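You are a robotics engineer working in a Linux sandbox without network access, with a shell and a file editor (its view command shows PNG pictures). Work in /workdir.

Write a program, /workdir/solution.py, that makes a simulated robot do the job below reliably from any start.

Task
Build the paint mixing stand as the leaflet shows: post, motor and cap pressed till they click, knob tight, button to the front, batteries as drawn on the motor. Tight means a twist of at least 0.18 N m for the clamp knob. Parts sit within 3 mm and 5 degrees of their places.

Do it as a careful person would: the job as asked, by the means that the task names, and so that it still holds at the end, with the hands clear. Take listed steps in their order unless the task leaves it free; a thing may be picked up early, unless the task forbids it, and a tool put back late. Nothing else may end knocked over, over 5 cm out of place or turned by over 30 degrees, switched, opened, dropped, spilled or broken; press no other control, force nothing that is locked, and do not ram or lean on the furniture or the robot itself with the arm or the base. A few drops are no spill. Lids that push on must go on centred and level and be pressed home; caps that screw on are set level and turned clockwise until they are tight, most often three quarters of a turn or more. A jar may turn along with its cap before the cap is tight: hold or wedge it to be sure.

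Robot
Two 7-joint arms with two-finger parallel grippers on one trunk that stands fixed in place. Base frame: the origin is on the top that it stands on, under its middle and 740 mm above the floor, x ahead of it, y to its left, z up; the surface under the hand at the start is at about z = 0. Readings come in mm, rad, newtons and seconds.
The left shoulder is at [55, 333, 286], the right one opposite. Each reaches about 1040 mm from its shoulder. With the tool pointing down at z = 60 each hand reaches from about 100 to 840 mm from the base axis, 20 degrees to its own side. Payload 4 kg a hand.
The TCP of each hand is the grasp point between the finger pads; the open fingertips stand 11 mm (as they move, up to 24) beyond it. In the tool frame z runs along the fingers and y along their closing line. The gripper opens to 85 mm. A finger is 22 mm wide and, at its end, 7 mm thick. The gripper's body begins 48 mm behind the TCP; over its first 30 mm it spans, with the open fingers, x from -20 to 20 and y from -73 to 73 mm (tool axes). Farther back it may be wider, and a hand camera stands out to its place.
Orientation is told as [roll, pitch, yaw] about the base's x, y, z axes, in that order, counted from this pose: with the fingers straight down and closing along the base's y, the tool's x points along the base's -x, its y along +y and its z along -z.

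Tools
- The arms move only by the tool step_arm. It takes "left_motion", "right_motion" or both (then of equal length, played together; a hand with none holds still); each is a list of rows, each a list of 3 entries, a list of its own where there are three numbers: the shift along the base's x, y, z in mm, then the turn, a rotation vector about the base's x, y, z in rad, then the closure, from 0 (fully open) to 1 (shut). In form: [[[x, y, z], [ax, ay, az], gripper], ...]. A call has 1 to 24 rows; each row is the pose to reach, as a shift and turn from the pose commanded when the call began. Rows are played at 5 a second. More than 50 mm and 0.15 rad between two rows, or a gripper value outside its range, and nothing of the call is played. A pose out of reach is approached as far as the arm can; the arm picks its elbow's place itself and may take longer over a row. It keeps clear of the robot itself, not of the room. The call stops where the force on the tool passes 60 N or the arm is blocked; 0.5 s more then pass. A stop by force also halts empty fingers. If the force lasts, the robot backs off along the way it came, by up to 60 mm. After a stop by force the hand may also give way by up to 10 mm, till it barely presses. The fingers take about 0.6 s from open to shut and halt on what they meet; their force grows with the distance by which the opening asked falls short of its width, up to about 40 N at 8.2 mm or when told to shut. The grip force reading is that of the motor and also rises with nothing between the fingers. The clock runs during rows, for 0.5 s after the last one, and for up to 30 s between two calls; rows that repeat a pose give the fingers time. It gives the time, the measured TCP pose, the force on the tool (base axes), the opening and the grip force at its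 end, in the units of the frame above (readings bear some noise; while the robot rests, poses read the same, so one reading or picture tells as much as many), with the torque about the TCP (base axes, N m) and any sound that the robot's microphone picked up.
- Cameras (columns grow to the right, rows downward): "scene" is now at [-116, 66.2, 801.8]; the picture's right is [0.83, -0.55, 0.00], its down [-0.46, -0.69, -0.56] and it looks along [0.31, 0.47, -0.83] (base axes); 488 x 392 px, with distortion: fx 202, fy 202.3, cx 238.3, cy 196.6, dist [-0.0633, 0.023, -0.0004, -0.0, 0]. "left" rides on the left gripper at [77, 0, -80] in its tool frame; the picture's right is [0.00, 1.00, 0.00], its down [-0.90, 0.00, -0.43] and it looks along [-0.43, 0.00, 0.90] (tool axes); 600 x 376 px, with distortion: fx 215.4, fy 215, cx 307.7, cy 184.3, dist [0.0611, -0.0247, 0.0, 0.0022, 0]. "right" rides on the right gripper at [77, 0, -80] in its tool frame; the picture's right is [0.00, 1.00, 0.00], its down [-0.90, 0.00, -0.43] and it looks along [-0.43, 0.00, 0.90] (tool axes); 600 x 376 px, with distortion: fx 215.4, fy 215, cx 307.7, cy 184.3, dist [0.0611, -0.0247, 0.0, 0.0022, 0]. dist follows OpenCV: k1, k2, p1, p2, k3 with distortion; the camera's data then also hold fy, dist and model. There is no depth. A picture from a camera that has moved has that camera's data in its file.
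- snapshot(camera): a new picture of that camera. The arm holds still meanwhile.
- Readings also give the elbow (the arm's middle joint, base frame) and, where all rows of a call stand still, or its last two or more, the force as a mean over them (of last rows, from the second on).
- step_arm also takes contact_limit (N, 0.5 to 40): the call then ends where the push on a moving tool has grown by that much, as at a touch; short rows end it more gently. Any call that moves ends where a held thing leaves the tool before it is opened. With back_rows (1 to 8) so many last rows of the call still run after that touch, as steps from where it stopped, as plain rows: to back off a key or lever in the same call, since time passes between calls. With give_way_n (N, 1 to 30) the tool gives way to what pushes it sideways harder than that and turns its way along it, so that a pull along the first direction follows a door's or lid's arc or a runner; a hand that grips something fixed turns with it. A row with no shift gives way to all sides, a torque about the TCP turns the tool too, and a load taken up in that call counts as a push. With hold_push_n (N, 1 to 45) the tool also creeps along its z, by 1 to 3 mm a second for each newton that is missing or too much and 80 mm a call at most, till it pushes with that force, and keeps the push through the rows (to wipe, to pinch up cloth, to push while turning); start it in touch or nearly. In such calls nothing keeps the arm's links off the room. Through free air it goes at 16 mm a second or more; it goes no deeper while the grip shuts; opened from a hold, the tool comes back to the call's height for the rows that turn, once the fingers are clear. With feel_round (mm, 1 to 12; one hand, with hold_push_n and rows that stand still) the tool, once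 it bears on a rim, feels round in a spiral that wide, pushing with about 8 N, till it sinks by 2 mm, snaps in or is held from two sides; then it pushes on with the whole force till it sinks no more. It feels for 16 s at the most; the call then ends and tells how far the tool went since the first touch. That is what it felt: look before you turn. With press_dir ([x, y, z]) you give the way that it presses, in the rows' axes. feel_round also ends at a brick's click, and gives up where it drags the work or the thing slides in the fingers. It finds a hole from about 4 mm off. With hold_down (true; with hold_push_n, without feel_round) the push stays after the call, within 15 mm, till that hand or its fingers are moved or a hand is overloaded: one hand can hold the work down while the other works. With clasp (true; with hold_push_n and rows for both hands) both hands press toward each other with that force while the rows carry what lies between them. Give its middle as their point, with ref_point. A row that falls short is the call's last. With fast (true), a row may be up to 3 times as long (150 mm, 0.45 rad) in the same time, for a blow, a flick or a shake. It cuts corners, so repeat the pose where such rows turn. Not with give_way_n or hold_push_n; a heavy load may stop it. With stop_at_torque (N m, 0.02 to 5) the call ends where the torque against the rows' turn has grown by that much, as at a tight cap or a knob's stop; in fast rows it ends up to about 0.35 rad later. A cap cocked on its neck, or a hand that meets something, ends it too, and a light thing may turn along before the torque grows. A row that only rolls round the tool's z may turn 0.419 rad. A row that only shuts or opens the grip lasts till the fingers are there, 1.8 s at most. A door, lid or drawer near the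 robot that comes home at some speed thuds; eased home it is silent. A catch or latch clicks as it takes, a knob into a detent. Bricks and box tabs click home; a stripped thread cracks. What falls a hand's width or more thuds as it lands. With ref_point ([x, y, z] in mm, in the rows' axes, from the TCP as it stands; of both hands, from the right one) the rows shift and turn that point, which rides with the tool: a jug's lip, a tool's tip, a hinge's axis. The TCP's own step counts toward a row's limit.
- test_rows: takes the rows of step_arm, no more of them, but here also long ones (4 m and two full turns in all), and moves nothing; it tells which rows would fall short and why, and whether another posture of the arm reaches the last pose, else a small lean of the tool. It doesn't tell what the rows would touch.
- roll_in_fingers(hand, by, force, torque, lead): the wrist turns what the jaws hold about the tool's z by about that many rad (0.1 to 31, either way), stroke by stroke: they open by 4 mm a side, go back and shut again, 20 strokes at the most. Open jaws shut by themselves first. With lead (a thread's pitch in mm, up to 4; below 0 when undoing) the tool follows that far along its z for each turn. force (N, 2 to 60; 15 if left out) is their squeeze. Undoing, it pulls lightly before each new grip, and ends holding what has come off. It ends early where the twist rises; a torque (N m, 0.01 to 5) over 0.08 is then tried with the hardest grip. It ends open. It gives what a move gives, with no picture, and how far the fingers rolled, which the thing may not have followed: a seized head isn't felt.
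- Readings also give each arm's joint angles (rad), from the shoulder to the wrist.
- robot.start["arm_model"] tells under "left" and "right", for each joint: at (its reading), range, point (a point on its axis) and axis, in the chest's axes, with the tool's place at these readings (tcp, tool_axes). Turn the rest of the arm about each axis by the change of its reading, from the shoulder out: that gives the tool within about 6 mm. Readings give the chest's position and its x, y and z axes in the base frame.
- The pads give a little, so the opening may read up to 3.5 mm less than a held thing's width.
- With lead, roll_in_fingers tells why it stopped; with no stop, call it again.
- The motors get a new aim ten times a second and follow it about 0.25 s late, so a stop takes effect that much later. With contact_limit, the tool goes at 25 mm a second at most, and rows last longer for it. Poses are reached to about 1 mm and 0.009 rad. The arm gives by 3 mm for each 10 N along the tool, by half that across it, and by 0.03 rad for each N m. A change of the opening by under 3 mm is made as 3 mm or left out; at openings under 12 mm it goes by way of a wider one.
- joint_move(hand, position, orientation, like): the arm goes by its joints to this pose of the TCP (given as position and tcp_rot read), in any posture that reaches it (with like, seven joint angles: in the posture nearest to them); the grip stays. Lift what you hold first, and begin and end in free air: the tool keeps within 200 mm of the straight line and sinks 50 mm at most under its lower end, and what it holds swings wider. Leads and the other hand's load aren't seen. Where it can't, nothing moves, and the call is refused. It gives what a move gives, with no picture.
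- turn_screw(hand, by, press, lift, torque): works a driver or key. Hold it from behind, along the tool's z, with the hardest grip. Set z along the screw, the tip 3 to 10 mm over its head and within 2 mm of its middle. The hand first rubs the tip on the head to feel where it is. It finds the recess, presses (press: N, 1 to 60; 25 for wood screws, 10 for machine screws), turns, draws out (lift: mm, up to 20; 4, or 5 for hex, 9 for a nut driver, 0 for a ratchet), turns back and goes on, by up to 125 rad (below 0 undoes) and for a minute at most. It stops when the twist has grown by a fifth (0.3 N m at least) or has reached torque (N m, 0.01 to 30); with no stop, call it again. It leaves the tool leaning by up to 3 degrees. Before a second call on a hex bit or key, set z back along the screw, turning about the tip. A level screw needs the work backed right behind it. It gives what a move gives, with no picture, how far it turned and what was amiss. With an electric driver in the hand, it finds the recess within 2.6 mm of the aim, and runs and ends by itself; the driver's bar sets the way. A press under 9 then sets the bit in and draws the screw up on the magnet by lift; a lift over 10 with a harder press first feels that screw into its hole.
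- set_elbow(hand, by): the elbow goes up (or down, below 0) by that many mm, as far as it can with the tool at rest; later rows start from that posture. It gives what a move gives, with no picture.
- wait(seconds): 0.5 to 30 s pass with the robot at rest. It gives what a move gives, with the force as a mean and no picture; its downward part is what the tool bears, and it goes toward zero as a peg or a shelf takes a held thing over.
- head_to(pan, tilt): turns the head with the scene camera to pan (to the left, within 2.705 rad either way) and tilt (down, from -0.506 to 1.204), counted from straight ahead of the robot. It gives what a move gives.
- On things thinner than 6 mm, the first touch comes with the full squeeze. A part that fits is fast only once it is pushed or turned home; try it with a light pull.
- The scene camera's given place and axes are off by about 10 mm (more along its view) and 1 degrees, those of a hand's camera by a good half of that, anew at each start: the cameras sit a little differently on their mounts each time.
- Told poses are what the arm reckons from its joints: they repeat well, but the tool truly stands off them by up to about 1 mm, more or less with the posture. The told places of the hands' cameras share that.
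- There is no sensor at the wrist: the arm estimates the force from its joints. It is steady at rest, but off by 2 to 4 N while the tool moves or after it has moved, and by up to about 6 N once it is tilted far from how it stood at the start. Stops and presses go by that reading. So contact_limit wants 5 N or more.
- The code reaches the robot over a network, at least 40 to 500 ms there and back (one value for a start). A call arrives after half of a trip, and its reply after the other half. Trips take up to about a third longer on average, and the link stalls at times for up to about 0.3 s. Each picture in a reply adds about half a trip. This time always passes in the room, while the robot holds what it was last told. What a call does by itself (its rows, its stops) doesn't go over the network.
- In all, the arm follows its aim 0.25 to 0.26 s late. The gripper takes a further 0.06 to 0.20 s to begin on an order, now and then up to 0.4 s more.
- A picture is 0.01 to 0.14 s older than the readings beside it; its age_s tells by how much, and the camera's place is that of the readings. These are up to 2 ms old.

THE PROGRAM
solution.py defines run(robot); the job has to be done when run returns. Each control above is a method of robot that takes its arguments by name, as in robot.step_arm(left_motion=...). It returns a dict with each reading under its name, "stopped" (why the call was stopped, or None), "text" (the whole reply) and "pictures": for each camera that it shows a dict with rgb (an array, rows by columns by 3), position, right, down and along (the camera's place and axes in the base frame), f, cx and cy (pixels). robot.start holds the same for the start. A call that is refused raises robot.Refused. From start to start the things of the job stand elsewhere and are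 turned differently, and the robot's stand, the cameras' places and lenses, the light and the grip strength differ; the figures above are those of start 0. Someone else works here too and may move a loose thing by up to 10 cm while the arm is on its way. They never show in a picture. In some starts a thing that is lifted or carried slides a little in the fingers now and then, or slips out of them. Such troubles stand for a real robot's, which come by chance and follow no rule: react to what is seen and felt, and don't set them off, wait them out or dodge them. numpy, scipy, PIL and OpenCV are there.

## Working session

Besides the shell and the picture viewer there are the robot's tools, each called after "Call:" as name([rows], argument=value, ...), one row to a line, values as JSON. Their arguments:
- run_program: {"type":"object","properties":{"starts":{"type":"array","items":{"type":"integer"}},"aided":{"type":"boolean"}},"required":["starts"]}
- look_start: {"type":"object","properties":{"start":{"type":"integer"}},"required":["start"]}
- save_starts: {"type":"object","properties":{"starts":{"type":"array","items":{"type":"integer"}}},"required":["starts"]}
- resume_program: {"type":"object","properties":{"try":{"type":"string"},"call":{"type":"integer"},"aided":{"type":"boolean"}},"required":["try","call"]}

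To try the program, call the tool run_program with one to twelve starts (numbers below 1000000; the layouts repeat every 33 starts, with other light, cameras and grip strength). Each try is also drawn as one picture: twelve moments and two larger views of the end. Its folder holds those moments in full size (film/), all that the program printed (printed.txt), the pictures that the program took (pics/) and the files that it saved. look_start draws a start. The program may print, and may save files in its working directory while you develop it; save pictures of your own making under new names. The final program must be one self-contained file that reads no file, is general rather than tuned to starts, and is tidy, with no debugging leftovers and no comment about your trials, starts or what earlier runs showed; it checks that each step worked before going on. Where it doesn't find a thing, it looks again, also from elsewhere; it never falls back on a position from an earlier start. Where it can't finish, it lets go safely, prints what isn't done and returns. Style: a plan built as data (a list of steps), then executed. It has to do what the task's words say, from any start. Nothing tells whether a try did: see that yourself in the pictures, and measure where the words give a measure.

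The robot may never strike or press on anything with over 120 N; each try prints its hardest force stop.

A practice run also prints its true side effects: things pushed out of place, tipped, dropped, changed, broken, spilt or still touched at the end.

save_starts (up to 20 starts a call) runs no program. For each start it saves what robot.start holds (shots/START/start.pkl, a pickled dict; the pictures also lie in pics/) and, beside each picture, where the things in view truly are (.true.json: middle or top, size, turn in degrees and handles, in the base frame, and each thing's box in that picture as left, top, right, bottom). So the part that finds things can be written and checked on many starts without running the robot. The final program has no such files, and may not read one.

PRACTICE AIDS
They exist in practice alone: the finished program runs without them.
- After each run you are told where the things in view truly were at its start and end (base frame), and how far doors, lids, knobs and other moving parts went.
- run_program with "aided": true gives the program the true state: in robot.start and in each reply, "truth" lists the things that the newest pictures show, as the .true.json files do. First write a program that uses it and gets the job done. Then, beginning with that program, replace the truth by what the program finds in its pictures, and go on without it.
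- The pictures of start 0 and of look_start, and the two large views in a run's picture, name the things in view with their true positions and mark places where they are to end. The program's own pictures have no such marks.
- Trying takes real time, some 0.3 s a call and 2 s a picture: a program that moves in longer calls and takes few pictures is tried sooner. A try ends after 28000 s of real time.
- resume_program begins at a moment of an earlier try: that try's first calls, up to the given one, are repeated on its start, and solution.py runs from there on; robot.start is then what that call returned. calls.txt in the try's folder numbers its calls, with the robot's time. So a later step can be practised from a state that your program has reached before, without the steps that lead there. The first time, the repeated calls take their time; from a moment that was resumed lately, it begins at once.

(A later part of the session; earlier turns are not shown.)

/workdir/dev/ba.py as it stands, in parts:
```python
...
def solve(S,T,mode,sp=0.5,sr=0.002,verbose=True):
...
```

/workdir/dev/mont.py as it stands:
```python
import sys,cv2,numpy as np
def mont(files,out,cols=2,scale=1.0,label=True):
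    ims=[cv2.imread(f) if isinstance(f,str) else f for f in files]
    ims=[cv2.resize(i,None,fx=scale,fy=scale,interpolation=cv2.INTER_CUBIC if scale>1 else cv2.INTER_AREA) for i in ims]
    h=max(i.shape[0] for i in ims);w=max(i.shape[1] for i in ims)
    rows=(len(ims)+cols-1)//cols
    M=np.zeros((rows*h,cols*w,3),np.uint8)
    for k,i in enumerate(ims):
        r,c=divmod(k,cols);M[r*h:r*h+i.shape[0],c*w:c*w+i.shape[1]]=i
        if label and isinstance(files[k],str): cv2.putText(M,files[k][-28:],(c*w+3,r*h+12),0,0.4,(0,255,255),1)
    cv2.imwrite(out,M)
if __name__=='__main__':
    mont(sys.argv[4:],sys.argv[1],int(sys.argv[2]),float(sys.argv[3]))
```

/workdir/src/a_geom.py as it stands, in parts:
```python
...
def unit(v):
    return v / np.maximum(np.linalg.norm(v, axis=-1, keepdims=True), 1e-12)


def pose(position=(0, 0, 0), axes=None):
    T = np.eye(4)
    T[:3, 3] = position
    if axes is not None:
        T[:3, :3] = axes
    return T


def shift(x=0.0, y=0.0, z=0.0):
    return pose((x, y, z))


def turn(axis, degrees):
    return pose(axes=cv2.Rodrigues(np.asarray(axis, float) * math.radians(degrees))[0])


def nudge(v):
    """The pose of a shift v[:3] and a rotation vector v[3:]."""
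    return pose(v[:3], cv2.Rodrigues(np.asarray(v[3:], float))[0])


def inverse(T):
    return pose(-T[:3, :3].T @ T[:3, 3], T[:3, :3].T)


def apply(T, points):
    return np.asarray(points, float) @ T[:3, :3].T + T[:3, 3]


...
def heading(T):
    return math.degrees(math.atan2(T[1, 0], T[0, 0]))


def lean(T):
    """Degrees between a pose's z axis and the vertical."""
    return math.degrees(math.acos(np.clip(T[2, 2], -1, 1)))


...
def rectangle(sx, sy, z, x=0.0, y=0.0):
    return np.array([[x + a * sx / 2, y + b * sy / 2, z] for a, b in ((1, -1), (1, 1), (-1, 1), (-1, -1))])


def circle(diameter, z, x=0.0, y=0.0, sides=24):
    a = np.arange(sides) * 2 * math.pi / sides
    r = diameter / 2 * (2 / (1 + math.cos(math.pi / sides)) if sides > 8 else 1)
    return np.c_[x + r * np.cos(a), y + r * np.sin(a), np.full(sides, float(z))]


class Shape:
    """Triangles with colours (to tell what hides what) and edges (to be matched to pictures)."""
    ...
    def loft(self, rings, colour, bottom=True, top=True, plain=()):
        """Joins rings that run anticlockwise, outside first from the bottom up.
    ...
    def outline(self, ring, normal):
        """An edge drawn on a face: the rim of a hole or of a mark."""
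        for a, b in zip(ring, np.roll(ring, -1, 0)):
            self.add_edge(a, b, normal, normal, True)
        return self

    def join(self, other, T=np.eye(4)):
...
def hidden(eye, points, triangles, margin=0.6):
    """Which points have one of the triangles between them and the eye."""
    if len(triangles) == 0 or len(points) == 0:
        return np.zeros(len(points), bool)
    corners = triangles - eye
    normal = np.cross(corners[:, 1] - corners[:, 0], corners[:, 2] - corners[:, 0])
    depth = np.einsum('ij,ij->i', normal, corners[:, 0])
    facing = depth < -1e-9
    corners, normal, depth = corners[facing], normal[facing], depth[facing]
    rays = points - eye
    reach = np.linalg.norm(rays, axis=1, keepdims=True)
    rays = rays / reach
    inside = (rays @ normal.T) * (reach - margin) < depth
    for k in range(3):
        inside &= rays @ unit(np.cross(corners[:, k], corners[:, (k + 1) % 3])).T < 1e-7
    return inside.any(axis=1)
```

View /workdir/dev/m.png

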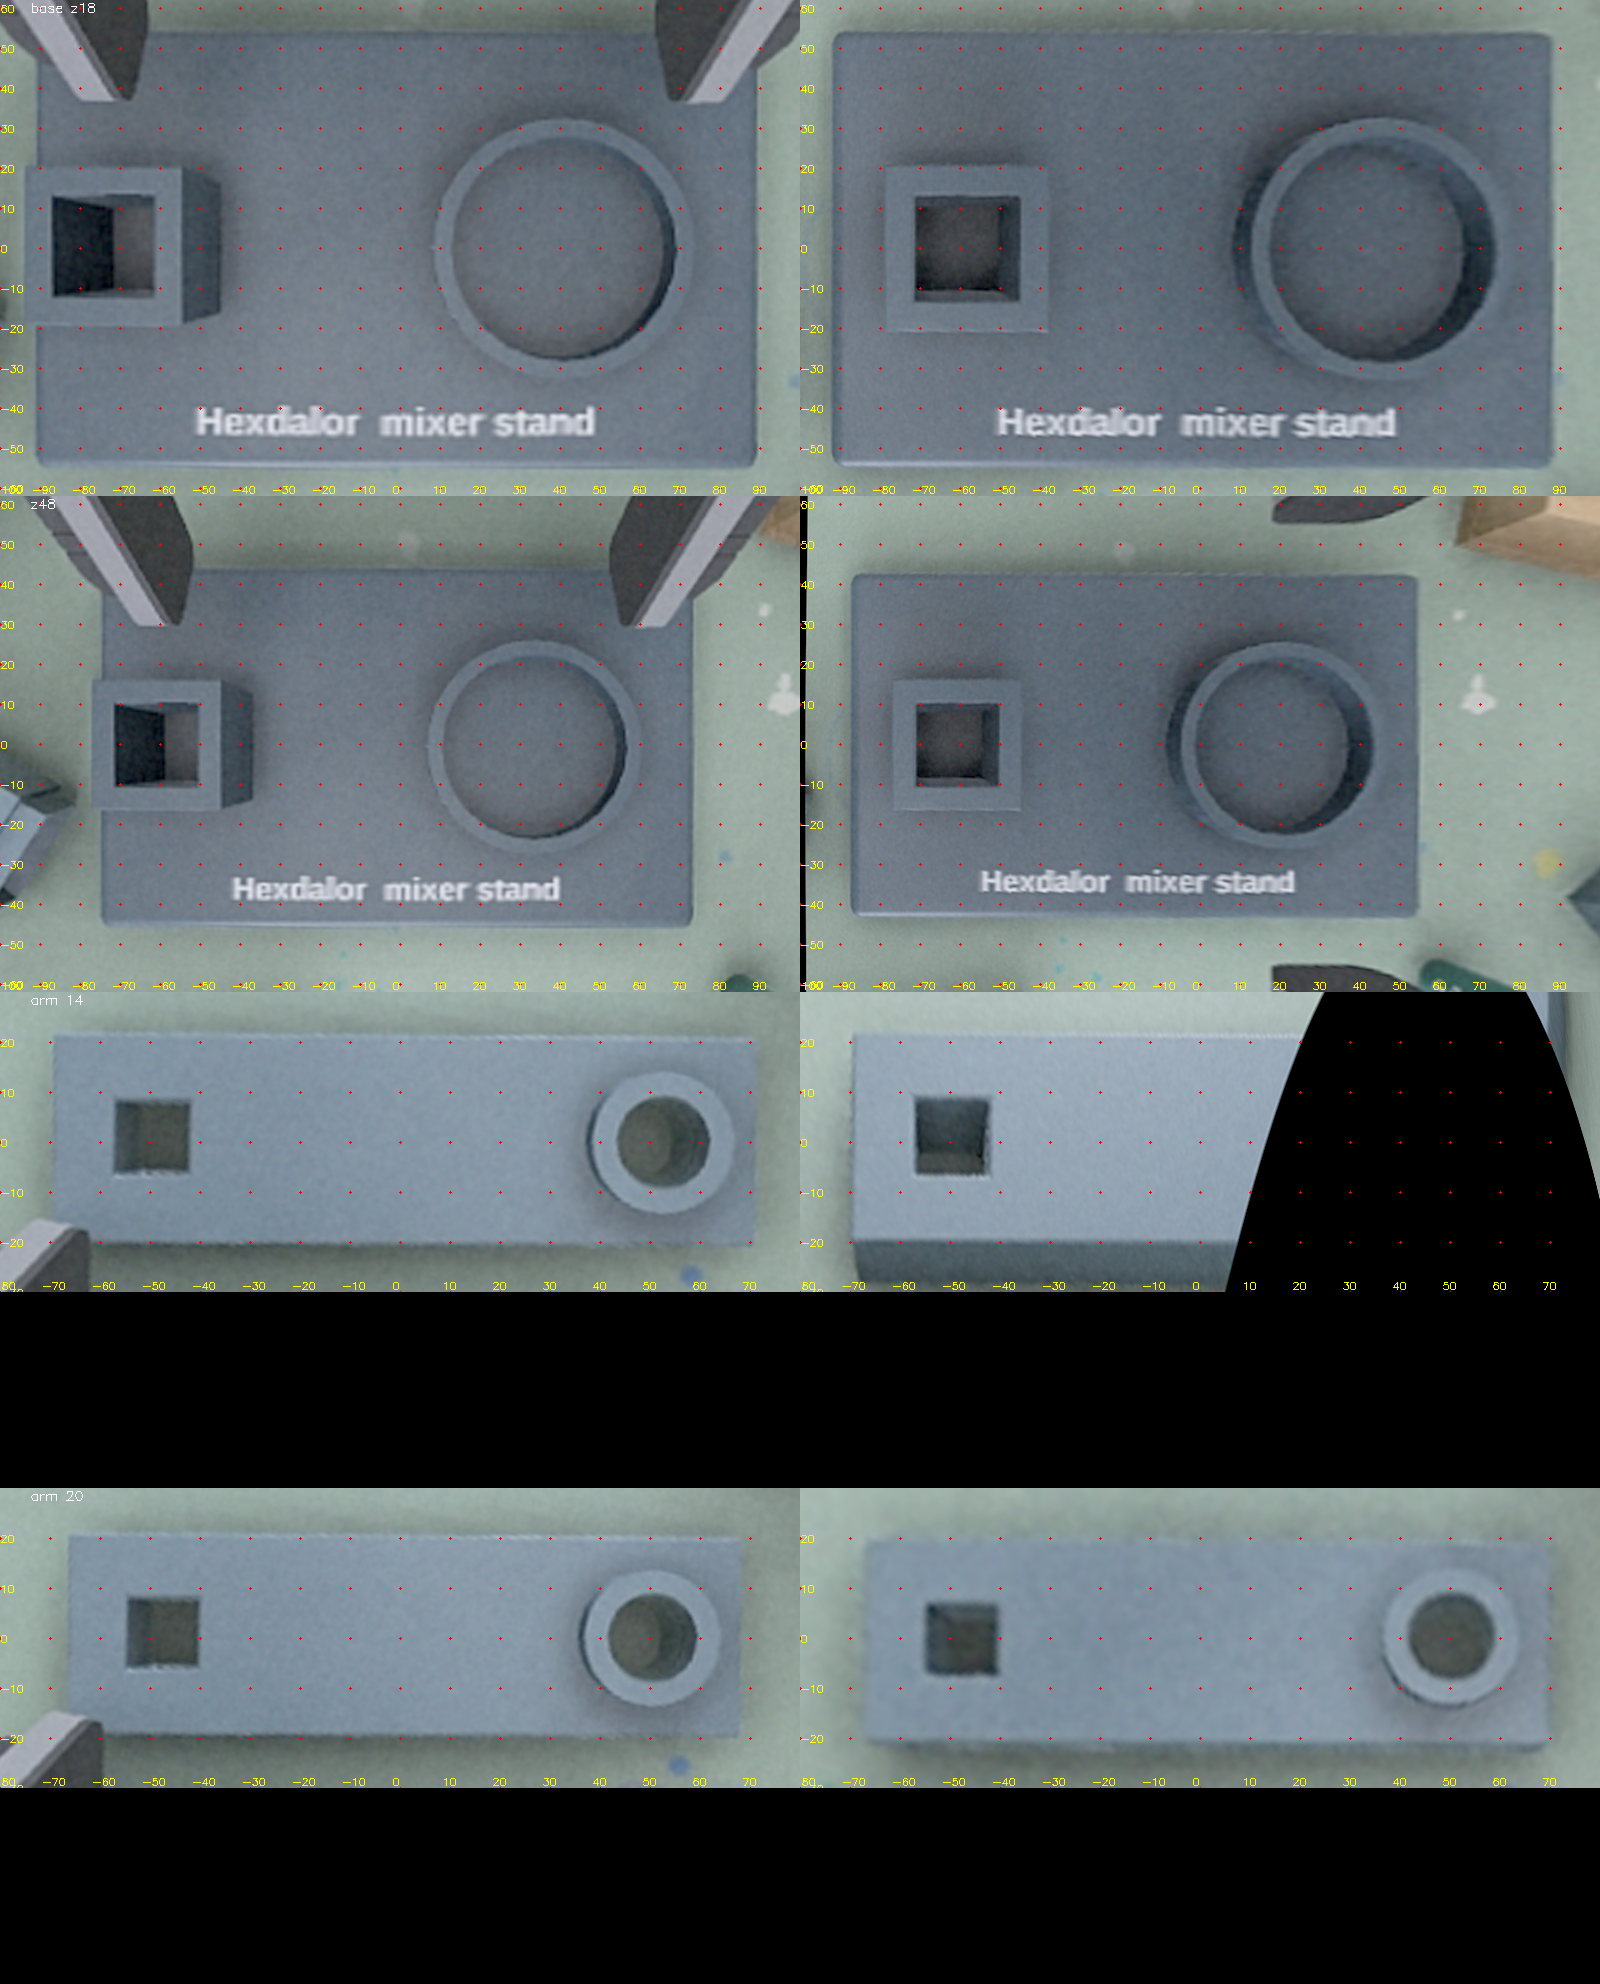

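```bash
cd /workdir; cat > src/c_view.py <<'E'
# ----------------------------------------------------------------------------
# Pictures, and fitting shapes to their edges
# ----------------------------------------------------------------------------

CAMERA_MOUNT = pose((77, 0, -80), TOOL_DOWN.T @ TOOL_DOWN @ np.array(
    [[0, -math.cos(0.445), -math.sin(0.445)], [1, 0, 0], [0, -math.sin(0.445), math.cos(0.445)]]))


class View:
    """One picture with its lens, and the camera's pose in the base frame."""

    def __init__(self, picture, camera, hand=None, tool=None, opening=None):
        self.rgb = np.asarray(picture['rgb'], np.float32)
        self.smooth = cv2.GaussianBlur(self.rgb, (0, 0), 0.6)
        self.focal = np.array([picture['f'], picture.get('fy', picture['f'])], float)
        self.centre = np.array([picture['cx'], picture['cy']], float)
        self.dist = np.array(picture.get('dist', np.zeros(5)), float)
        self.camera, self.hand, self.tool, self.opening = camera, hand, tool, opening
        self.blocked = np.zeros(self.rgb.shape[:2], bool)

    def pixels(self, local):
        """Pixels of points given in the camera's own frame."""
        depth = np.maximum(local[..., 2], 1.0)
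        x, y = np.clip(local[..., 0] / depth, -2, 2), np.clip(local[..., 1] / depth, -2, 2)
        r = np.minimum(x * x + y * y, 3.2)
        k1, k2, p1, p2, k3 = self.dist
        gain = 1 + r * (k1 + r * (k2 + r * k3))
        u = x * gain + 2 * p1 * x * y + p2 * (r + 2 * x * x)
        v = y * gain + p1 * (r + 2 * y * y) + 2 * p2 * x * y
        return np.stack([u, v], -1) * self.focal + self.centre

    def project(self, points):
        """Pixels of base-frame points, and whether each lies in the clear part of the picture."""
        local = apply(inverse(self.camera), points)
        uv = self.pixels(local)
        height, width = self.blocked.shape
        u, v = np.rint(uv[..., 0]).astype(int), np.rint(uv[..., 1]).astype(int)
        seen = (local[..., 2] > 15) & (u > 2) & (u < width - 3) & (v > 2) & (v < height - 3)
        seen &= ~self.blocked[np.clip(v, 0, height - 1), np.clip(u, 0, width - 1)]
        return uv, seen

    def sample(self, image, uv):
        flat = np.asarray(uv, np.float32).reshape(-1, 2)
        padded = np.pad(flat, ((0, -len(flat) % 512), (0, 0))).reshape(-1, 512, 2)
        values = cv2.remap(image, padded, None, cv2.INTER_LINEAR, borderMode=cv2.BORDER_REPLICATE)
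        return values.reshape((-1,) + image.shape[2:])[:len(flat)].reshape(uv.shape[:-1] + image.shape[2:])


@dataclass
class Marks:
    """Points on the visible edges of a shape, each with the picture's edges found across it."""
    edge: np.ndarray
    along: np.ndarray
    points: np.ndarray
    normal: np.ndarray
    found: np.ndarray
    strength: np.ndarray
    weight: np.ndarray


def mark_edges(view, shape, T, reach, screens=None, spacing=5.0):
    """Looks for picture edges within reach pixels of the shape's edges at pose T."""
    to_camera = inverse(view.camera) @ T
    eye = inverse(to_camera)[:3, 3]
    facing = np.einsum('ekj,ej->ek', shape.normals, eye - shape.ends.mean(1)) > 0
    shown = np.flatnonzero(np.where(shape.sharp, facing.any(1), facing[:, 0] != facing[:, 1]))
    ends = view.pixels(apply(to_camera, shape.ends[shown]))
    length = np.minimum(np.linalg.norm(ends[:, 1] - ends[:, 0], axis=1), 400)
    count = np.where(length > 1.2, np.maximum(1, np.rint(length / spacing)), 0).astype(int)
    edge = np.repeat(shown, count)
    along = (np.arange(len(edge)) - np.repeat(np.cumsum(count) - count, count) + 0.5) / np.repeat(count, count)
    span = np.repeat(length / np.maximum(count, 1), count)
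    direction = shape.ends[edge, 1] - shape.ends[edge, 0]
    points = shape.ends[edge, 0] + along[:, None] * direction
    uv, keep = view.project(apply(T, points))
    keep[keep] = ~hidden(eye, points[keep], shape.triangles)
    if screens is not None:
        keep[keep] = ~hidden(view.camera[:3, 3], apply(T, points[keep]), screens, margin=1.5)
    if not keep.any():
        return None
    edge, along, points, uv, span, direction = (a[keep] for a in (edge, along, points, uv, span, direction))
    tangent = unit(view.pixels(apply(to_camera, points + 0.1 * unit(direction))) - uv)
    normal = tangent[:, ::-1] * [1, -1]

    offsets = np.arange(-math.ceil(reach) - 1.5, math.ceil(reach) + 1.6, 0.5)
    sideways = np.linspace(-0.4, 0.4, 5)[None, :, None] * span[:, None, None] * tangent[:, None]
    grid = uv[:, None, None] + sideways[:, :, None] + offsets[None, None, :, None] * normal[:, None, None]
    profile = view.sample(view.smooth, grid).mean(1)
    slope = np.linalg.norm(profile[:, 2:] - profile[:, :-2], axis=2)
    left, middle, right = slope[:, :-2], slope[:, 1:-1], slope[:, 2:]
    peak = np.where((middle >= left) & (middle > right), middle, 0)
    place = offsets[2:-2] + 0.25 * (left - right) / np.minimum(left - 2 * middle + right, -1e-6)
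    best = np.argsort(-peak, axis=1)[:, :4]
    found = np.take_along_axis(place, best, 1) + np.einsum('ij,ij->i', uv, normal)[:, None]

    between = uv[None] - uv[:, None]
    across = np.abs(np.einsum('ijk,ik->ij', between, normal))
    crowded = ((np.abs(np.einsum('ijk,ik->ij', between, tangent)) < 0.6 * spacing)
               & (np.abs(tangent @ tangent.T) > 0.9) & (across > 0.7) & (across < 2.6) & (edge[None] != edge[:, None])
               & (np.abs(np.einsum('ijk,ik->ij', between, tangent)) < 3 * across))
    weight = np.minimum(span / spacing, 1.0) * np.where(crowded.any(1), 0.15, 1.0)
    return Marks(edge, along, points, normal, found, np.take_along_axis(peak, best, 1), weight)


def match(marks, uv, spread):
    """For marks now lying at uv: the offset to the likeliest picture edge, and how far to trust it."""
    offset = marks.found - np.einsum('ij,ij->i', uv, marks.normal)[:, None]
    clear = marks.strength ** 2 / (marks.strength ** 2 + 5.0 ** 2)
    likely = clear * (marks.strength + 1e-6) ** 0.3 * np.exp(-0.5 * (offset / spread) ** 2)
    pick = np.argmax(likely, axis=1)[:, None]
    offset, clear = np.take_along_axis(offset, pick, 1)[:, 0], np.take_along_axis(clear, pick, 1)[:, 0]
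    return offset, clear * np.exp(-0.5 * (offset / spread) ** 2)


@dataclass
class Fit:
    pose: np.ndarray
    support: float
    count: float
    sigma: np.ndarray


def fit(shape, T, views, sigma, reaches=(6, 3, 2), screens=None, pivot=np.zeros(3), prior=None):
    """Moves a shape from pose T till its edges lie on those of the pictures.

    sigma holds the doubt about the pose along and about the shape's own axes (mm, degrees),
    taken at its point pivot; prior is the pose that this doubt is about, T if left out."""
    scale = np.r_[sigma[:3], np.radians(sigma[3:])].astype(float)
    centred, back = shift(*pivot), shift(*-np.asarray(pivot, float))
    origin = (T if prior is None else prior) @ centred
    start = inverse(origin) @ T @ centred
    x = np.r_[start[:3, 3], Rotation.from_matrix(start[:3, :3]).as_rotvec()] / scale
    support = count = 0.0
    information = np.eye(6)
    for reach in reaches:
        T = origin @ nudge(x * scale) @ back
        seen = [(view, mark_edges(view, shape, T, reach, screens)) for view in views]
        seen = [(view, marks) for view, marks in seen if marks is not None]
        if not seen:
            return Fit(T, 0.0, 0.0, np.array(sigma, float))
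        for spread in np.geomspace(0.7 * reach, 0.3 * reach, 4):
            tried = [origin @ nudge(x * scale + d) @ back for d in np.r_[np.zeros((1, 6)), np.eye(6) * 1e-4]]
            information, pull = np.eye(6), -x
            support = count = 0.0
            for view, marks in seen:
                to_camera = inverse(view.camera) @ np.array(tried)
                uv = view.pixels(marks.points @ to_camera[:, :3, :3].transpose(0, 2, 1) + to_camera[:, None, :3, 3])
                offset, trust = match(marks, uv[0], spread)
                slope = np.einsum('kij,ij->ik', uv[1:] - uv[0], marks.normal) / 1e-4 * scale
                weight = marks.weight * trust / max(spread, 0.6) ** 2
                information = information + slope.T @ (slope * weight[:, None])
                pull = pull + slope.T @ (weight * offset)
                support += marks.weight @ match(marks, uv[0], 0.8)[1]
                count += marks.weight.sum()
            x = x + np.linalg.solve(information, pull)
    doubt = np.sqrt(np.diag(np.linalg.inv(information))) * np.array(sigma)
    return Fit(origin @ nudge(x * scale) @ back, support / max(count, 1e-6), count, doubt)
E
sed -i 's/TOOL_DOWN.T @ TOOL_DOWN @ //' src/c_view.py
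cat > dev/off.py <<'E'
import sys,pickle,glob,json,time
sys.path[:0]=['dev']
from mont import mont
for f in sorted(glob.glob('/workdir/src/[a-y]_*.py')):
    exec(compile(open(f).read(),f,'exec'))
np.set_printoptions(suppress=True,linewidth=200,precision=2)
def baviews(name):
    S=pickle.load(open(name,'rb'));V=[]
    for s in S:
        v=View(s,pose(s['pc'],s['Rc']),s['hand'],pose(s['tcp'],s['R']),s.get('width',85.1));v.tag=s['tag']
        g=s['rgb'].max(2);m=np.zeros(g.shape,np.uint8);m[215:]=g[215:]<60
        m=cv2.morphologyEx(m,cv2.MORPH_CLOSE,np.ones((15,15)));v.blocked=cv2.dilate(m,np.ones((7,7)))>0
        V.append(v)
    return V
def draw(view,items,k=4,pad=15,box=None,gain=1.4,lines=True,size=None):
    pts=[];
    for shape,T in items:
        m=mark_edges(view,shape,T,2,spacing=2.5)
        if m is not None:
            uv=view.project(apply(T,m.points))[0];pts.append((uv,match(m,uv,0.8)[1]))
    if not pts and box is None: return np.zeros((10,10,3),np.uint8)
    if box is None:
        a=np.concatenate([p[0] for p in pts]);box=[*np.maximum(a.min(0)-pad,0).astype(int),*(a.max(0)+pad).astype(int)]
    im=view.rgb[box[1]:box[3],box[0]:box[2],::-1]
    if size: k=min(size/im.shape[0],size/im.shape[1])
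    im=np.clip(255*(im/255.)**(1/gain),0,255).astype(np.uint8)
    im=cv2.resize(im,None,fx=k,fy=k,interpolation=cv2.INTER_CUBIC)
    if lines:
      for uv,t in pts:
        for p,q in zip((uv-box[:2]+0.5)*k-0.5,t): cv2.circle(im,(int(p[0]*16),int(p[1]*16)),14,(0,255,255) if q>0.4 else (0,0,255),-1,cv2.LINE_AA,4)
    im=np.ascontiguousarray(im[::-1,::-1]);cv2.putText(im,getattr(view,'tag',''),(2,12),0,0.4,(255,255,255),1)
    return im
def fitdims(build,dims,free,T,views,sigma,reaches=(5,3,2,2),vs=0.25,per_view=None):
    """joint fit of dims, pose and small per-view shifts. per_view: list of base poses for each view"""
    dims=dict(dims);nf=len(free);nv=len(views)
    x=np.zeros(nf+6+3*nv);sc=np.r_[[5]*nf,sigma[:3],np.radians(sigma[3:]),[vs]*(3*nv)];d0=dict(dims)
    def dd(x): return {**d0,**{k:d0[k]+x[i] for i,k in enumerate(free)}}
    def TT(x,j): return shift(*x[nf+6+3*j:nf+9+3*j])@(per_view[j] if per_view else np.eye(4))@T@nudge(x[nf:nf+6])
    for reach in reaches:
        sh=build(**dd(x));M=[mark_edges(v,sh,TT(x,j),reach) for j,v in enumerate(views)]
        dE=[(build(**dd(x+np.eye(len(x))[i]*1e-3)).ends-sh.ends)/1e-3 for i in range(nf)];xl=x.copy()
        for spread in np.geomspace(0.7*reach,0.3*reach,5):
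            H=np.diag(1/sc**2);g=-x/sc**2;sup=cnt=0
            for j,(v,m) in enumerate(zip(views,M)):
                if m is None: continue
                def f(x):
                    E=sh.ends[m.edge]+sum((x[i]-xl[i])*dE[i][m.edge] for i in range(nf))
                    return v.pixels(apply(inverse(v.camera)@TT(x,j),E[:,0]+m.along[:,None]*(E[:,1]-E[:,0])))
                uv=f(x);off,tr=match(m,uv,spread);J=np.zeros((len(uv),len(x)))
                for i in list(range(nf+6))+[nf+6+3*j+k for k in range(3)]:
                    d=np.zeros(len(x));d[i]=1e-4;J[:,i]=np.einsum('ij,ij->i',f(x+d)-uv,m.normal)/1e-4
                w=m.weight*tr/0.25;H+=J.T@(J*w[:,None]);g+=J.T@(w*off);sup+=m.weight@match(m,uv,0.8)[1];cnt+=m.weight.sum()
            x=x+np.linalg.solve(H,g)
    s=np.sqrt(np.diag(np.linalg.inv(H)))
    print(' '.join(f'{k}={dd(x)[k]:.2f}({s[i]:.2f})' for i,k in enumerate(free)),'support %.2f'%(sup/cnt))
    P=T@nudge(x[nf:nf+6]);print('  pose',P[:3,3],'yaw %.2f lean %.2f'%(heading(P),lean(P)))
    return dd(x),P,[TT(x,j) for j in range(nv)]
E
cat > dev/f1.py <<'E'
exec(open('dev/off.py').read())
V=baviews('dev/ba_004_start1.pkl')
def base(L,W,z0,z1,sx,so,si,sz,rx,ro,ri,rz,c):
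    s=Shape().loft([rectangle(L-2*c,W-2*c,z0),rectangle(L,W,z0+c),rectangle(L,W,z1-c),rectangle(L-2*c,W-2*c,z1)],'dark')
    s.loft([rectangle(so,so,z1,sx),rectangle(so,so,sz,sx),rectangle(si,si,sz,sx),rectangle(si,si,z1,sx)],'dark',False,False)
    s.loft([circle(ro,z1,rx),circle(ro,rz,rx),circle(ri,rz,rx),circle(ri,z1,rx)],'dark',False,False)
    return s
d=dict(L=180,W=110,z0=4,z1=18,sx=-60,so=32,si=21,sz=48,rx=40,ro=60,ri=52,rz=28,c=1.0)
vs=[V[i] for i in(0,1,2,3,4,5,6,9,10)]
d,P,Ts=fitdims(base,d,[k for k in d if k!='c'],shift(295,124)@turn(Z,-90),vs,[2,2,.01,.01,.01,1],reaches=(8,6,4,3,2,2))
ims=[draw(v,[(base(**d),T)],size=620) for v,T in list(zip(vs,Ts))[:5]]
def arm(L,W,h,sx,si,rx,ro,ri,rz):
    s=Shape().loft([rectangle(L,W,0),rectangle(L,W,h)],'slate').outline(rectangle(si,si,h,sx),Z)
    s.loft([circle(ro,h,rx),circle(ro,rz,rx),circle(ri,rz,rx)],'slate',False,True).outline(circle(ri,rz,rx),Z)
    return s
d=dict(L=141,W=42,h=14,sx=-50,si=15,rx=50,ro=26.5,ri=17.5,rz=20)
vs=[V[i] for i in(8,3,7,9,10,11,1)]
d,P,Ts=fitdims(arm,d,list(d),shift(168,220)@turn(Z,103),vs,[2,2,.01,.01,.01,1])
ims+=[draw(v,[(arm(**d),T)],size=620) for v,T in list(zip(vs,Ts))[:1]]
mont(ims,'dev/m.png',3)
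E
python3 dev/f1.py
```

```text
L=182.92(0.18) W=110.67(0.11) z0=3.43(0.23) z1=16.84(0.18) sx=-60.15(0.07) so=32.56(0.05) si=21.03(0.05) sz=47.51(0.16) rx=40.11(0.06) ro=53.71(0.10) ri=53.62(0.10) rz=25.76(0.20) support 0.75
  pose [294.81 124.9   -0.  ] yaw -90.04 lean 0.00
L=139.97(0.14) W=41.28(0.06) h=14.35(0.10) sx=-50.33(0.08) si=15.09(0.09) rx=49.49(0.09) ro=26.85(0.10) ri=17.54(0.11) rz=20.51(0.17) support 0.81
  pose [167.15 220.57  -0.  ] yaw 102.48 lean 0.00
```

View /workdir/dev/m.png

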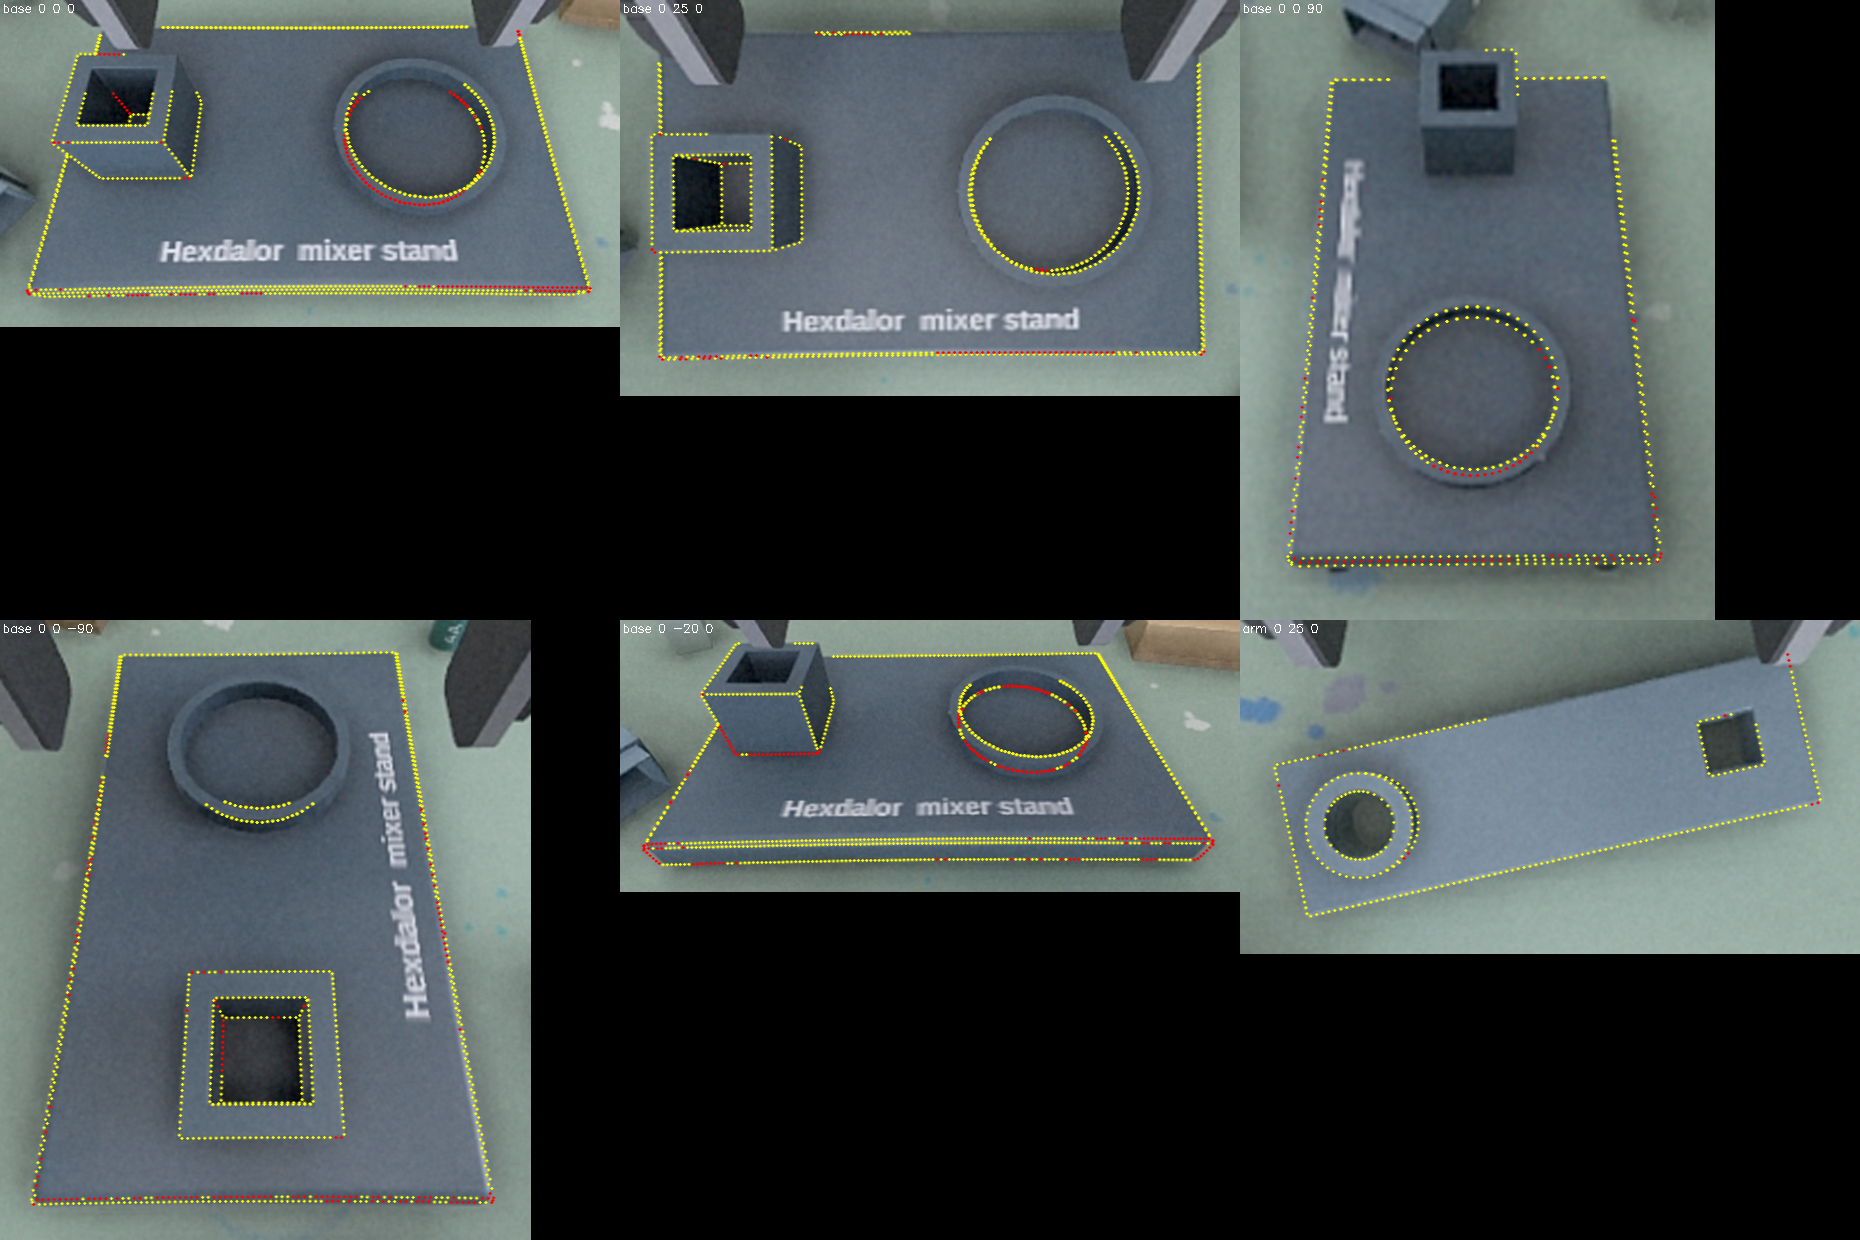

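```bash
cd /workdir; cat > src/e_kin.py <<'E'
# ----------------------------------------------------------------------------
# The arms' kinematics
# ----------------------------------------------------------------------------

class Chain:
    """One arm's joints, for many postures at a time."""

    def __init__(self, model, chest):
        self.at = np.array(model['at'], float)
        self.low, self.high = np.array(model['range'], float).T
        self.points = apply(chest, model['point'])
        self.axes = unit(np.array(model['axis'], float)) @ chest[:3, :3].T
        axes = Rotation.from_matrix(np.array(model['tool_axes'], float).T).as_matrix()
        self.tool = chest @ pose(model['tcp'], axes)
        self.cross = np.array([np.cross(np.eye(3), axis) for axis in self.axes])
        self.shoulder = self.points[1]

    def forward(self, q):
        """The tool's poses, and each joint's point and axis."""
        R, t = np.tile(np.eye(3), (len(q), 1, 1)), np.zeros((len(q), 3))
        points, axes = [], []
        for angle, point, axis, K in zip((q - self.at).T, self.points, self.axes, self.cross):
            points.append(R @ point + t)
            axes.append(R @ axis)
            R = R @ (np.eye(3) + np.sin(angle)[:, None, None] * K + (1 - np.cos(angle))[:, None, None] * (K @ K))
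            t = points[-1] - R @ point
        T = np.tile(np.eye(4), (len(q), 1, 1))
        T[:, :3, :3], T[:, :3, 3] = R @ self.tool[:3, :3], R @ self.tool[:3, 3] + t
        return T, np.stack(points, 1), np.stack(axes, 1)

    def solve(self, goals, q, rounds=12, upright=0.0):
        """The postures nearest to q that reach the goals, and whether they do; upright draws the elbow up."""
        q = np.array(q, float)
        for k in range(rounds + 1):
            T, points, axes = self.forward(q)
            twist = Rotation.from_matrix(goals[:, :3, :3] @ T[:, :3, :3].transpose(0, 2, 1)).as_rotvec()
            error = np.c_[(goals[:, :3, 3] - T[:, :3, 3]) / 300, twist]
            size = np.linalg.norm(error, axis=1)
            if k == rounds or (size.max() < 1e-3 and not upright):
                return q, size < 6e-3
            J = np.concatenate([np.cross(axes, T[:, None, :3, 3] - points) / 300, axes], 2).transpose(0, 2, 1)
            back = J.transpose(0, 2, 1) @ np.linalg.inv(J @ J.transpose(0, 2, 1) + 2e-4 * np.eye(6))
            drift = np.zeros_like(q)
            drift[:, 2] = -q[:, 2] * (upright if k < rounds - 3 else 0)
            step = drift + np.einsum('nij,nj->ni', back, error - np.einsum('nij,nj->ni', J, drift))
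            q += step / np.maximum(1, np.abs(step).max(1, keepdims=True) / 0.5)

    def postures(self, goals):
        """Elbow-up postures that reach the goals, and whether they do."""
        wrist = goals[:, :3, 3] - goals[:, :3, 2] * np.linalg.norm(self.tool[:3, 3] - self.points[5]) - self.shoulder
        upper, fore = (np.linalg.norm(self.points[k + 2] - self.points[k]) for k in (1, 3))
        far = np.linalg.norm(wrist, axis=1)
        q = np.zeros((len(goals), 7))
        q[:, 3] = np.arccos(np.clip((far ** 2 - upper ** 2 - fore ** 2) / (2 * upper * fore), -0.99, 0.99))
        q[:, 1] = np.arccos(wrist[:, 2] / far) - np.arctan2(fore * np.sin(q[:, 3]), upper + fore * np.cos(q[:, 3]))
        q[:, 0] = np.arctan2(wrist[:, 1], wrist[:, 0]) * np.sign(self.axes[0][2])
        _, _, axes = self.forward(q)
        forearm = axes[:, 4] * np.sign(self.axes[6] @ self.tool[:3, 2])
        q[:, 5] = np.arccos(np.clip(np.einsum('ij,ij->i', forearm, goals[:, :3, 2]), -1, 1))
        q[:, 4] = angle_about(axes[:, 4], axes[:, 5], np.cross(forearm, goals[:, :3, 2]))
        T, _, axes = self.forward(q)
        q[:, 6] = angle_about(axes[:, 6], T[:, :3, 0], goals[:, :3, 0])
        q, reached = self.solve(goals, q, rounds=6)
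        q[:, 6] = (q[:, 6] + math.pi) % (2 * math.pi) - math.pi
        return q, reached

    def slack(self, q):
        """How far each posture is from its nearest joint stop; the elbow counts as if farther."""
        room = np.minimum(q - self.low, self.high - q)
        return (room * [1, 1, 1, 3, 1, 2, 1]).min(-1)


def angle_about(axis, a, b):
    return np.arctan2(np.einsum('ij,ij->i', axis, np.cross(a, b)), np.einsum('ij,ij->i', a, b))


def tool_pose(position, yaw=0.0, pitch=0.0, roll=0.0):
    return shift(*position) @ turn(Z, yaw) @ turn(Y, pitch) @ turn(X, roll) @ pose(axes=TOOL_DOWN)
E
cat > dev/t1.py <<'E'
exec(open('dev/off.py').read())
d=pickle.load(open('shots/1/start.pkl','rb'))
chest=pose(d['chest position'],np.array(d['chest axes']).T)
S=pickle.load(open('runs/004_start1/shots.pkl','rb'))
for h in('left','right'):
    c=Chain(d['arm_model'][h],chest)
    G=np.array([tool_pose(p,y,pi) for p,y,pi in[((301.2,123.6,84),0,0),((329,124,84.5),0,25),((294,118,83),-90,0),((300,0,200),180,45),((300,100,200),90,60),((300,100,200),0,-60),((168,220,10),0,0)]])
    t=time.time();q,ok=c.postures(G);print(time.time()-t);print(q,ok,c.slack(q))
c=Chain(d['arm_model']['left'],chest)
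for q,p in(([0.286,0.483,-0.55,2.224,0.482,0.55,1.939],[301.2,123.6,84.0]),([2.485,-1.342,1.243,2.515,1.173,1.571,2.815],[285.7,274.3,83.9]),([2.567,0.408,2.169,2.529,-0.426,0.897,-1.653],[168.2,200.6,162.5])):
    print(c.forward(np.array([q]))[0][0,:3,3]-p)
E
python3 dev/t1.py
```

```text
0.0014026165008544922
[[ 0.7   0.42 -0.    2.24  0.    0.49  2.44]
 [ 0.47  0.67  0.    1.83 -0.23  1.05  2.82]
 [ 0.73  0.42 -0.    2.24  0.    0.48 -2.3 ]
 [ 1.5   0.37  0.    2.17  1.1   0.91 -2.35]
 [-0.15  0.46  0.01  2.5  -1.31  1.09  2.94]
 [ 1.69  0.45 -0.    2.53  1.37  1.07  0.18]
 [ 0.8   0.67  0.01  2.82  3.15  0.35 -0.8 ]] [ True  True  True  True  True  True  True] [ 0.62  0.23  0.75  0.71  0.08 -0.01 -0.87]
0.0024652481079101562
[[ 1.08  0.72 -0.    1.57  0.    0.85  2.06]
 [ 0.85  0.94 -0.    1.2  -0.33  1.32  2.43]
 [ 1.09  0.71 -0.    1.6   0.    0.83  0.48]
 [ 1.5   0.37  0.    2.17  1.1   0.91 -2.35]
 [ 1.25  1.47 -0.06  0.01  0.63  2.6  -2.47]
 [ 1.63  0.66  0.    1.9   1.22  1.17  0.64]
 [ 1.37  0.92 -0.    1.42  0.    0.8   1.77]] [ True  True  True  True False  True  True] [ 0.99  0.62  1.49  0.71 -1.11  1.42  1.27]
[-0.81  0.35  0.09]
[ 0.5   0.53 -0.38]
[-0.11 -0.36  0.25]
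```

```bash
cd /workdir; cat > dev/f2.py <<'E'
exec(open('dev/off.py').read())
V=baviews('dev/ba_004_start1.pkl')
ims=[]
def run(build,d,fixed,T,idx,n=3,sig=[2,2,.01,.01,.01,1],**k):
    print(build.__name__);vs=[V[i] for i in idx]
    d,P,Ts=fitdims(build,d,[k for k in d if k not in fixed],T,vs,sig,**k)
    ims.extend([draw(v,[(build(**d),T)],size=310) for v,T in list(zip(vs,Ts))[:n]])
def post(w,f0,f1,fw,bw,b1,c,sd,top):
    return Shape().loft([rectangle(w,w,0),rectangle(w,w,f0),rectangle(fw,fw,f0),rectangle(fw,fw,f1),rectangle(bw,bw,f1),rectangle(bw,bw,b1-c),rectangle(bw-2*c,bw-2*c,b1)],'steel').loft([circle(sd,b1,sides=12),circle(sd,top,sides=12)],'steel',False)
run(post,dict(w=20,f0=109,f1=112,fw=32,bw=14,b1=125,c=1.5,sd=6,top=136),[],shift(389,273)@turn(Z,-64),(20,19,18,17,2,5,11,43),4)
def knob(d0,d1,z1,z2,d2,top):
    return Shape().loft([circle(d0,0,sides=6),circle(d0,z1,sides=6),circle(d1,z1,sides=6),circle(d1,z2,sides=6),circle(d2,top,sides=6)],'black')
run(knob,dict(d0=24,d1=30,z1=4,z2=17,d2=27,top=19),[],shift(313,354)@turn(Z,-98),(21,22,17,13,12,19),2,sig=[2,2,.01,.01,.01,10])
def cap(L,W,h): return Shape().loft([rectangle(L,W,0),rectangle(L,W,h)],'slate')
run(cap,dict(L=42,W=26,h=24.5),[],shift(233,-60)@turn(Z,40),(24,23,25,26,28,29,32),2)
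def bat(d,r,h): return Shape().loft([circle(d,0,sides=16),circle(d,r,sides=16),circle(d,h,sides=16)],['teal','red'])
run(bat,dict(d=14,r=35,h=49),[],shift(213,9),(28,29,0,1,6,27),3)
def beaker(d0,d1,h,di): return Shape().loft([circle(d0,0),circle(d1,h),circle(di,h),circle(d0-3,3)],'green',top=False,plain=(3,))
run(beaker,dict(d0=48,d1=58,h=78,di=55),[],shift(119,-166),(31,30,32),2,reaches=(8,5,3,2))
def holder(L,W,h,tx,td,tz,hd,hz,bx,bz,ex,ed):
    s=Shape().loft([rectangle(L,W,0),rectangle(L,W,h)],'wood').outline(circle(ed,h,ex),Z)
    s.loft([circle(td,h,tx),circle(td,tz,tx)],'pale',False).loft([circle(hd,tz,tx),circle(hd,hz,tx)],'white',False)
    return s.loft([circle(14,h,bx),circle(14,bz,bx)],'teal',False)
run(holder,dict(L=140,W=60,h=24,tx=48,td=28,tz=148,hd=23,hz=162,bx=-4,bz=56,ex=-44,ed=16),[],shift(379,-71)@turn(Z,-103),(36,34,35,33,5,4),4,reaches=(6,4,3,2))
mont(ims,'dev/m.png',6)
E
python3 dev/f2.py
```

```text
post
w=20.07(0.08) f0=109.72(0.16) f1=109.73(0.15) fw=32.20(0.07) bw=14.46(0.08) b1=123.18(0.15) c=1.81(0.06) sd=5.72(0.11) top=134.84(0.25) support 0.78
  pose [389.19 273.4    0.  ] yaw -64.21 lean 0.00
knob
d0=24.00(5.00) d1=32.70(0.18) z1=5.09(0.60) z2=17.23(0.44) d2=33.19(0.13) top=17.10(0.42) support 0.77
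  pose [313.01 354.12  -0.  ] yaw -98.45 lean 0.00
cap
L=42.03(0.09) W=25.96(0.07) h=24.45(0.17) support 0.77
  pose [232.58 -60.26  -0.  ] yaw 40.07 lean 0.00
bat
d=13.57(0.06) r=34.25(0.16) h=47.64(0.13) support 0.79
  pose [212.24   9.49   0.  ] yaw 0.09 lean 0.00
beaker
d0=50.39(0.39) d1=58.70(0.24) h=77.85(0.48) di=58.41(0.23) support 0.82
  pose [ 117.85 -165.03    0.  ] yaw -0.00 lean 0.00
holder
L=139.76(0.16) W=60.14(0.11) h=23.55(0.10) tx=46.88(0.09) td=27.88(0.07) tz=148.08(0.17) hd=23.16(0.09) hz=161.09(0.13) bx=-5.16(0.13) bz=55.12(0.17) ex=-49.96(0.22) ed=15.27(0.28) support 0.86
  pose [379.14 -71.47   0.  ] yaw -103.23 lean 0.01
```

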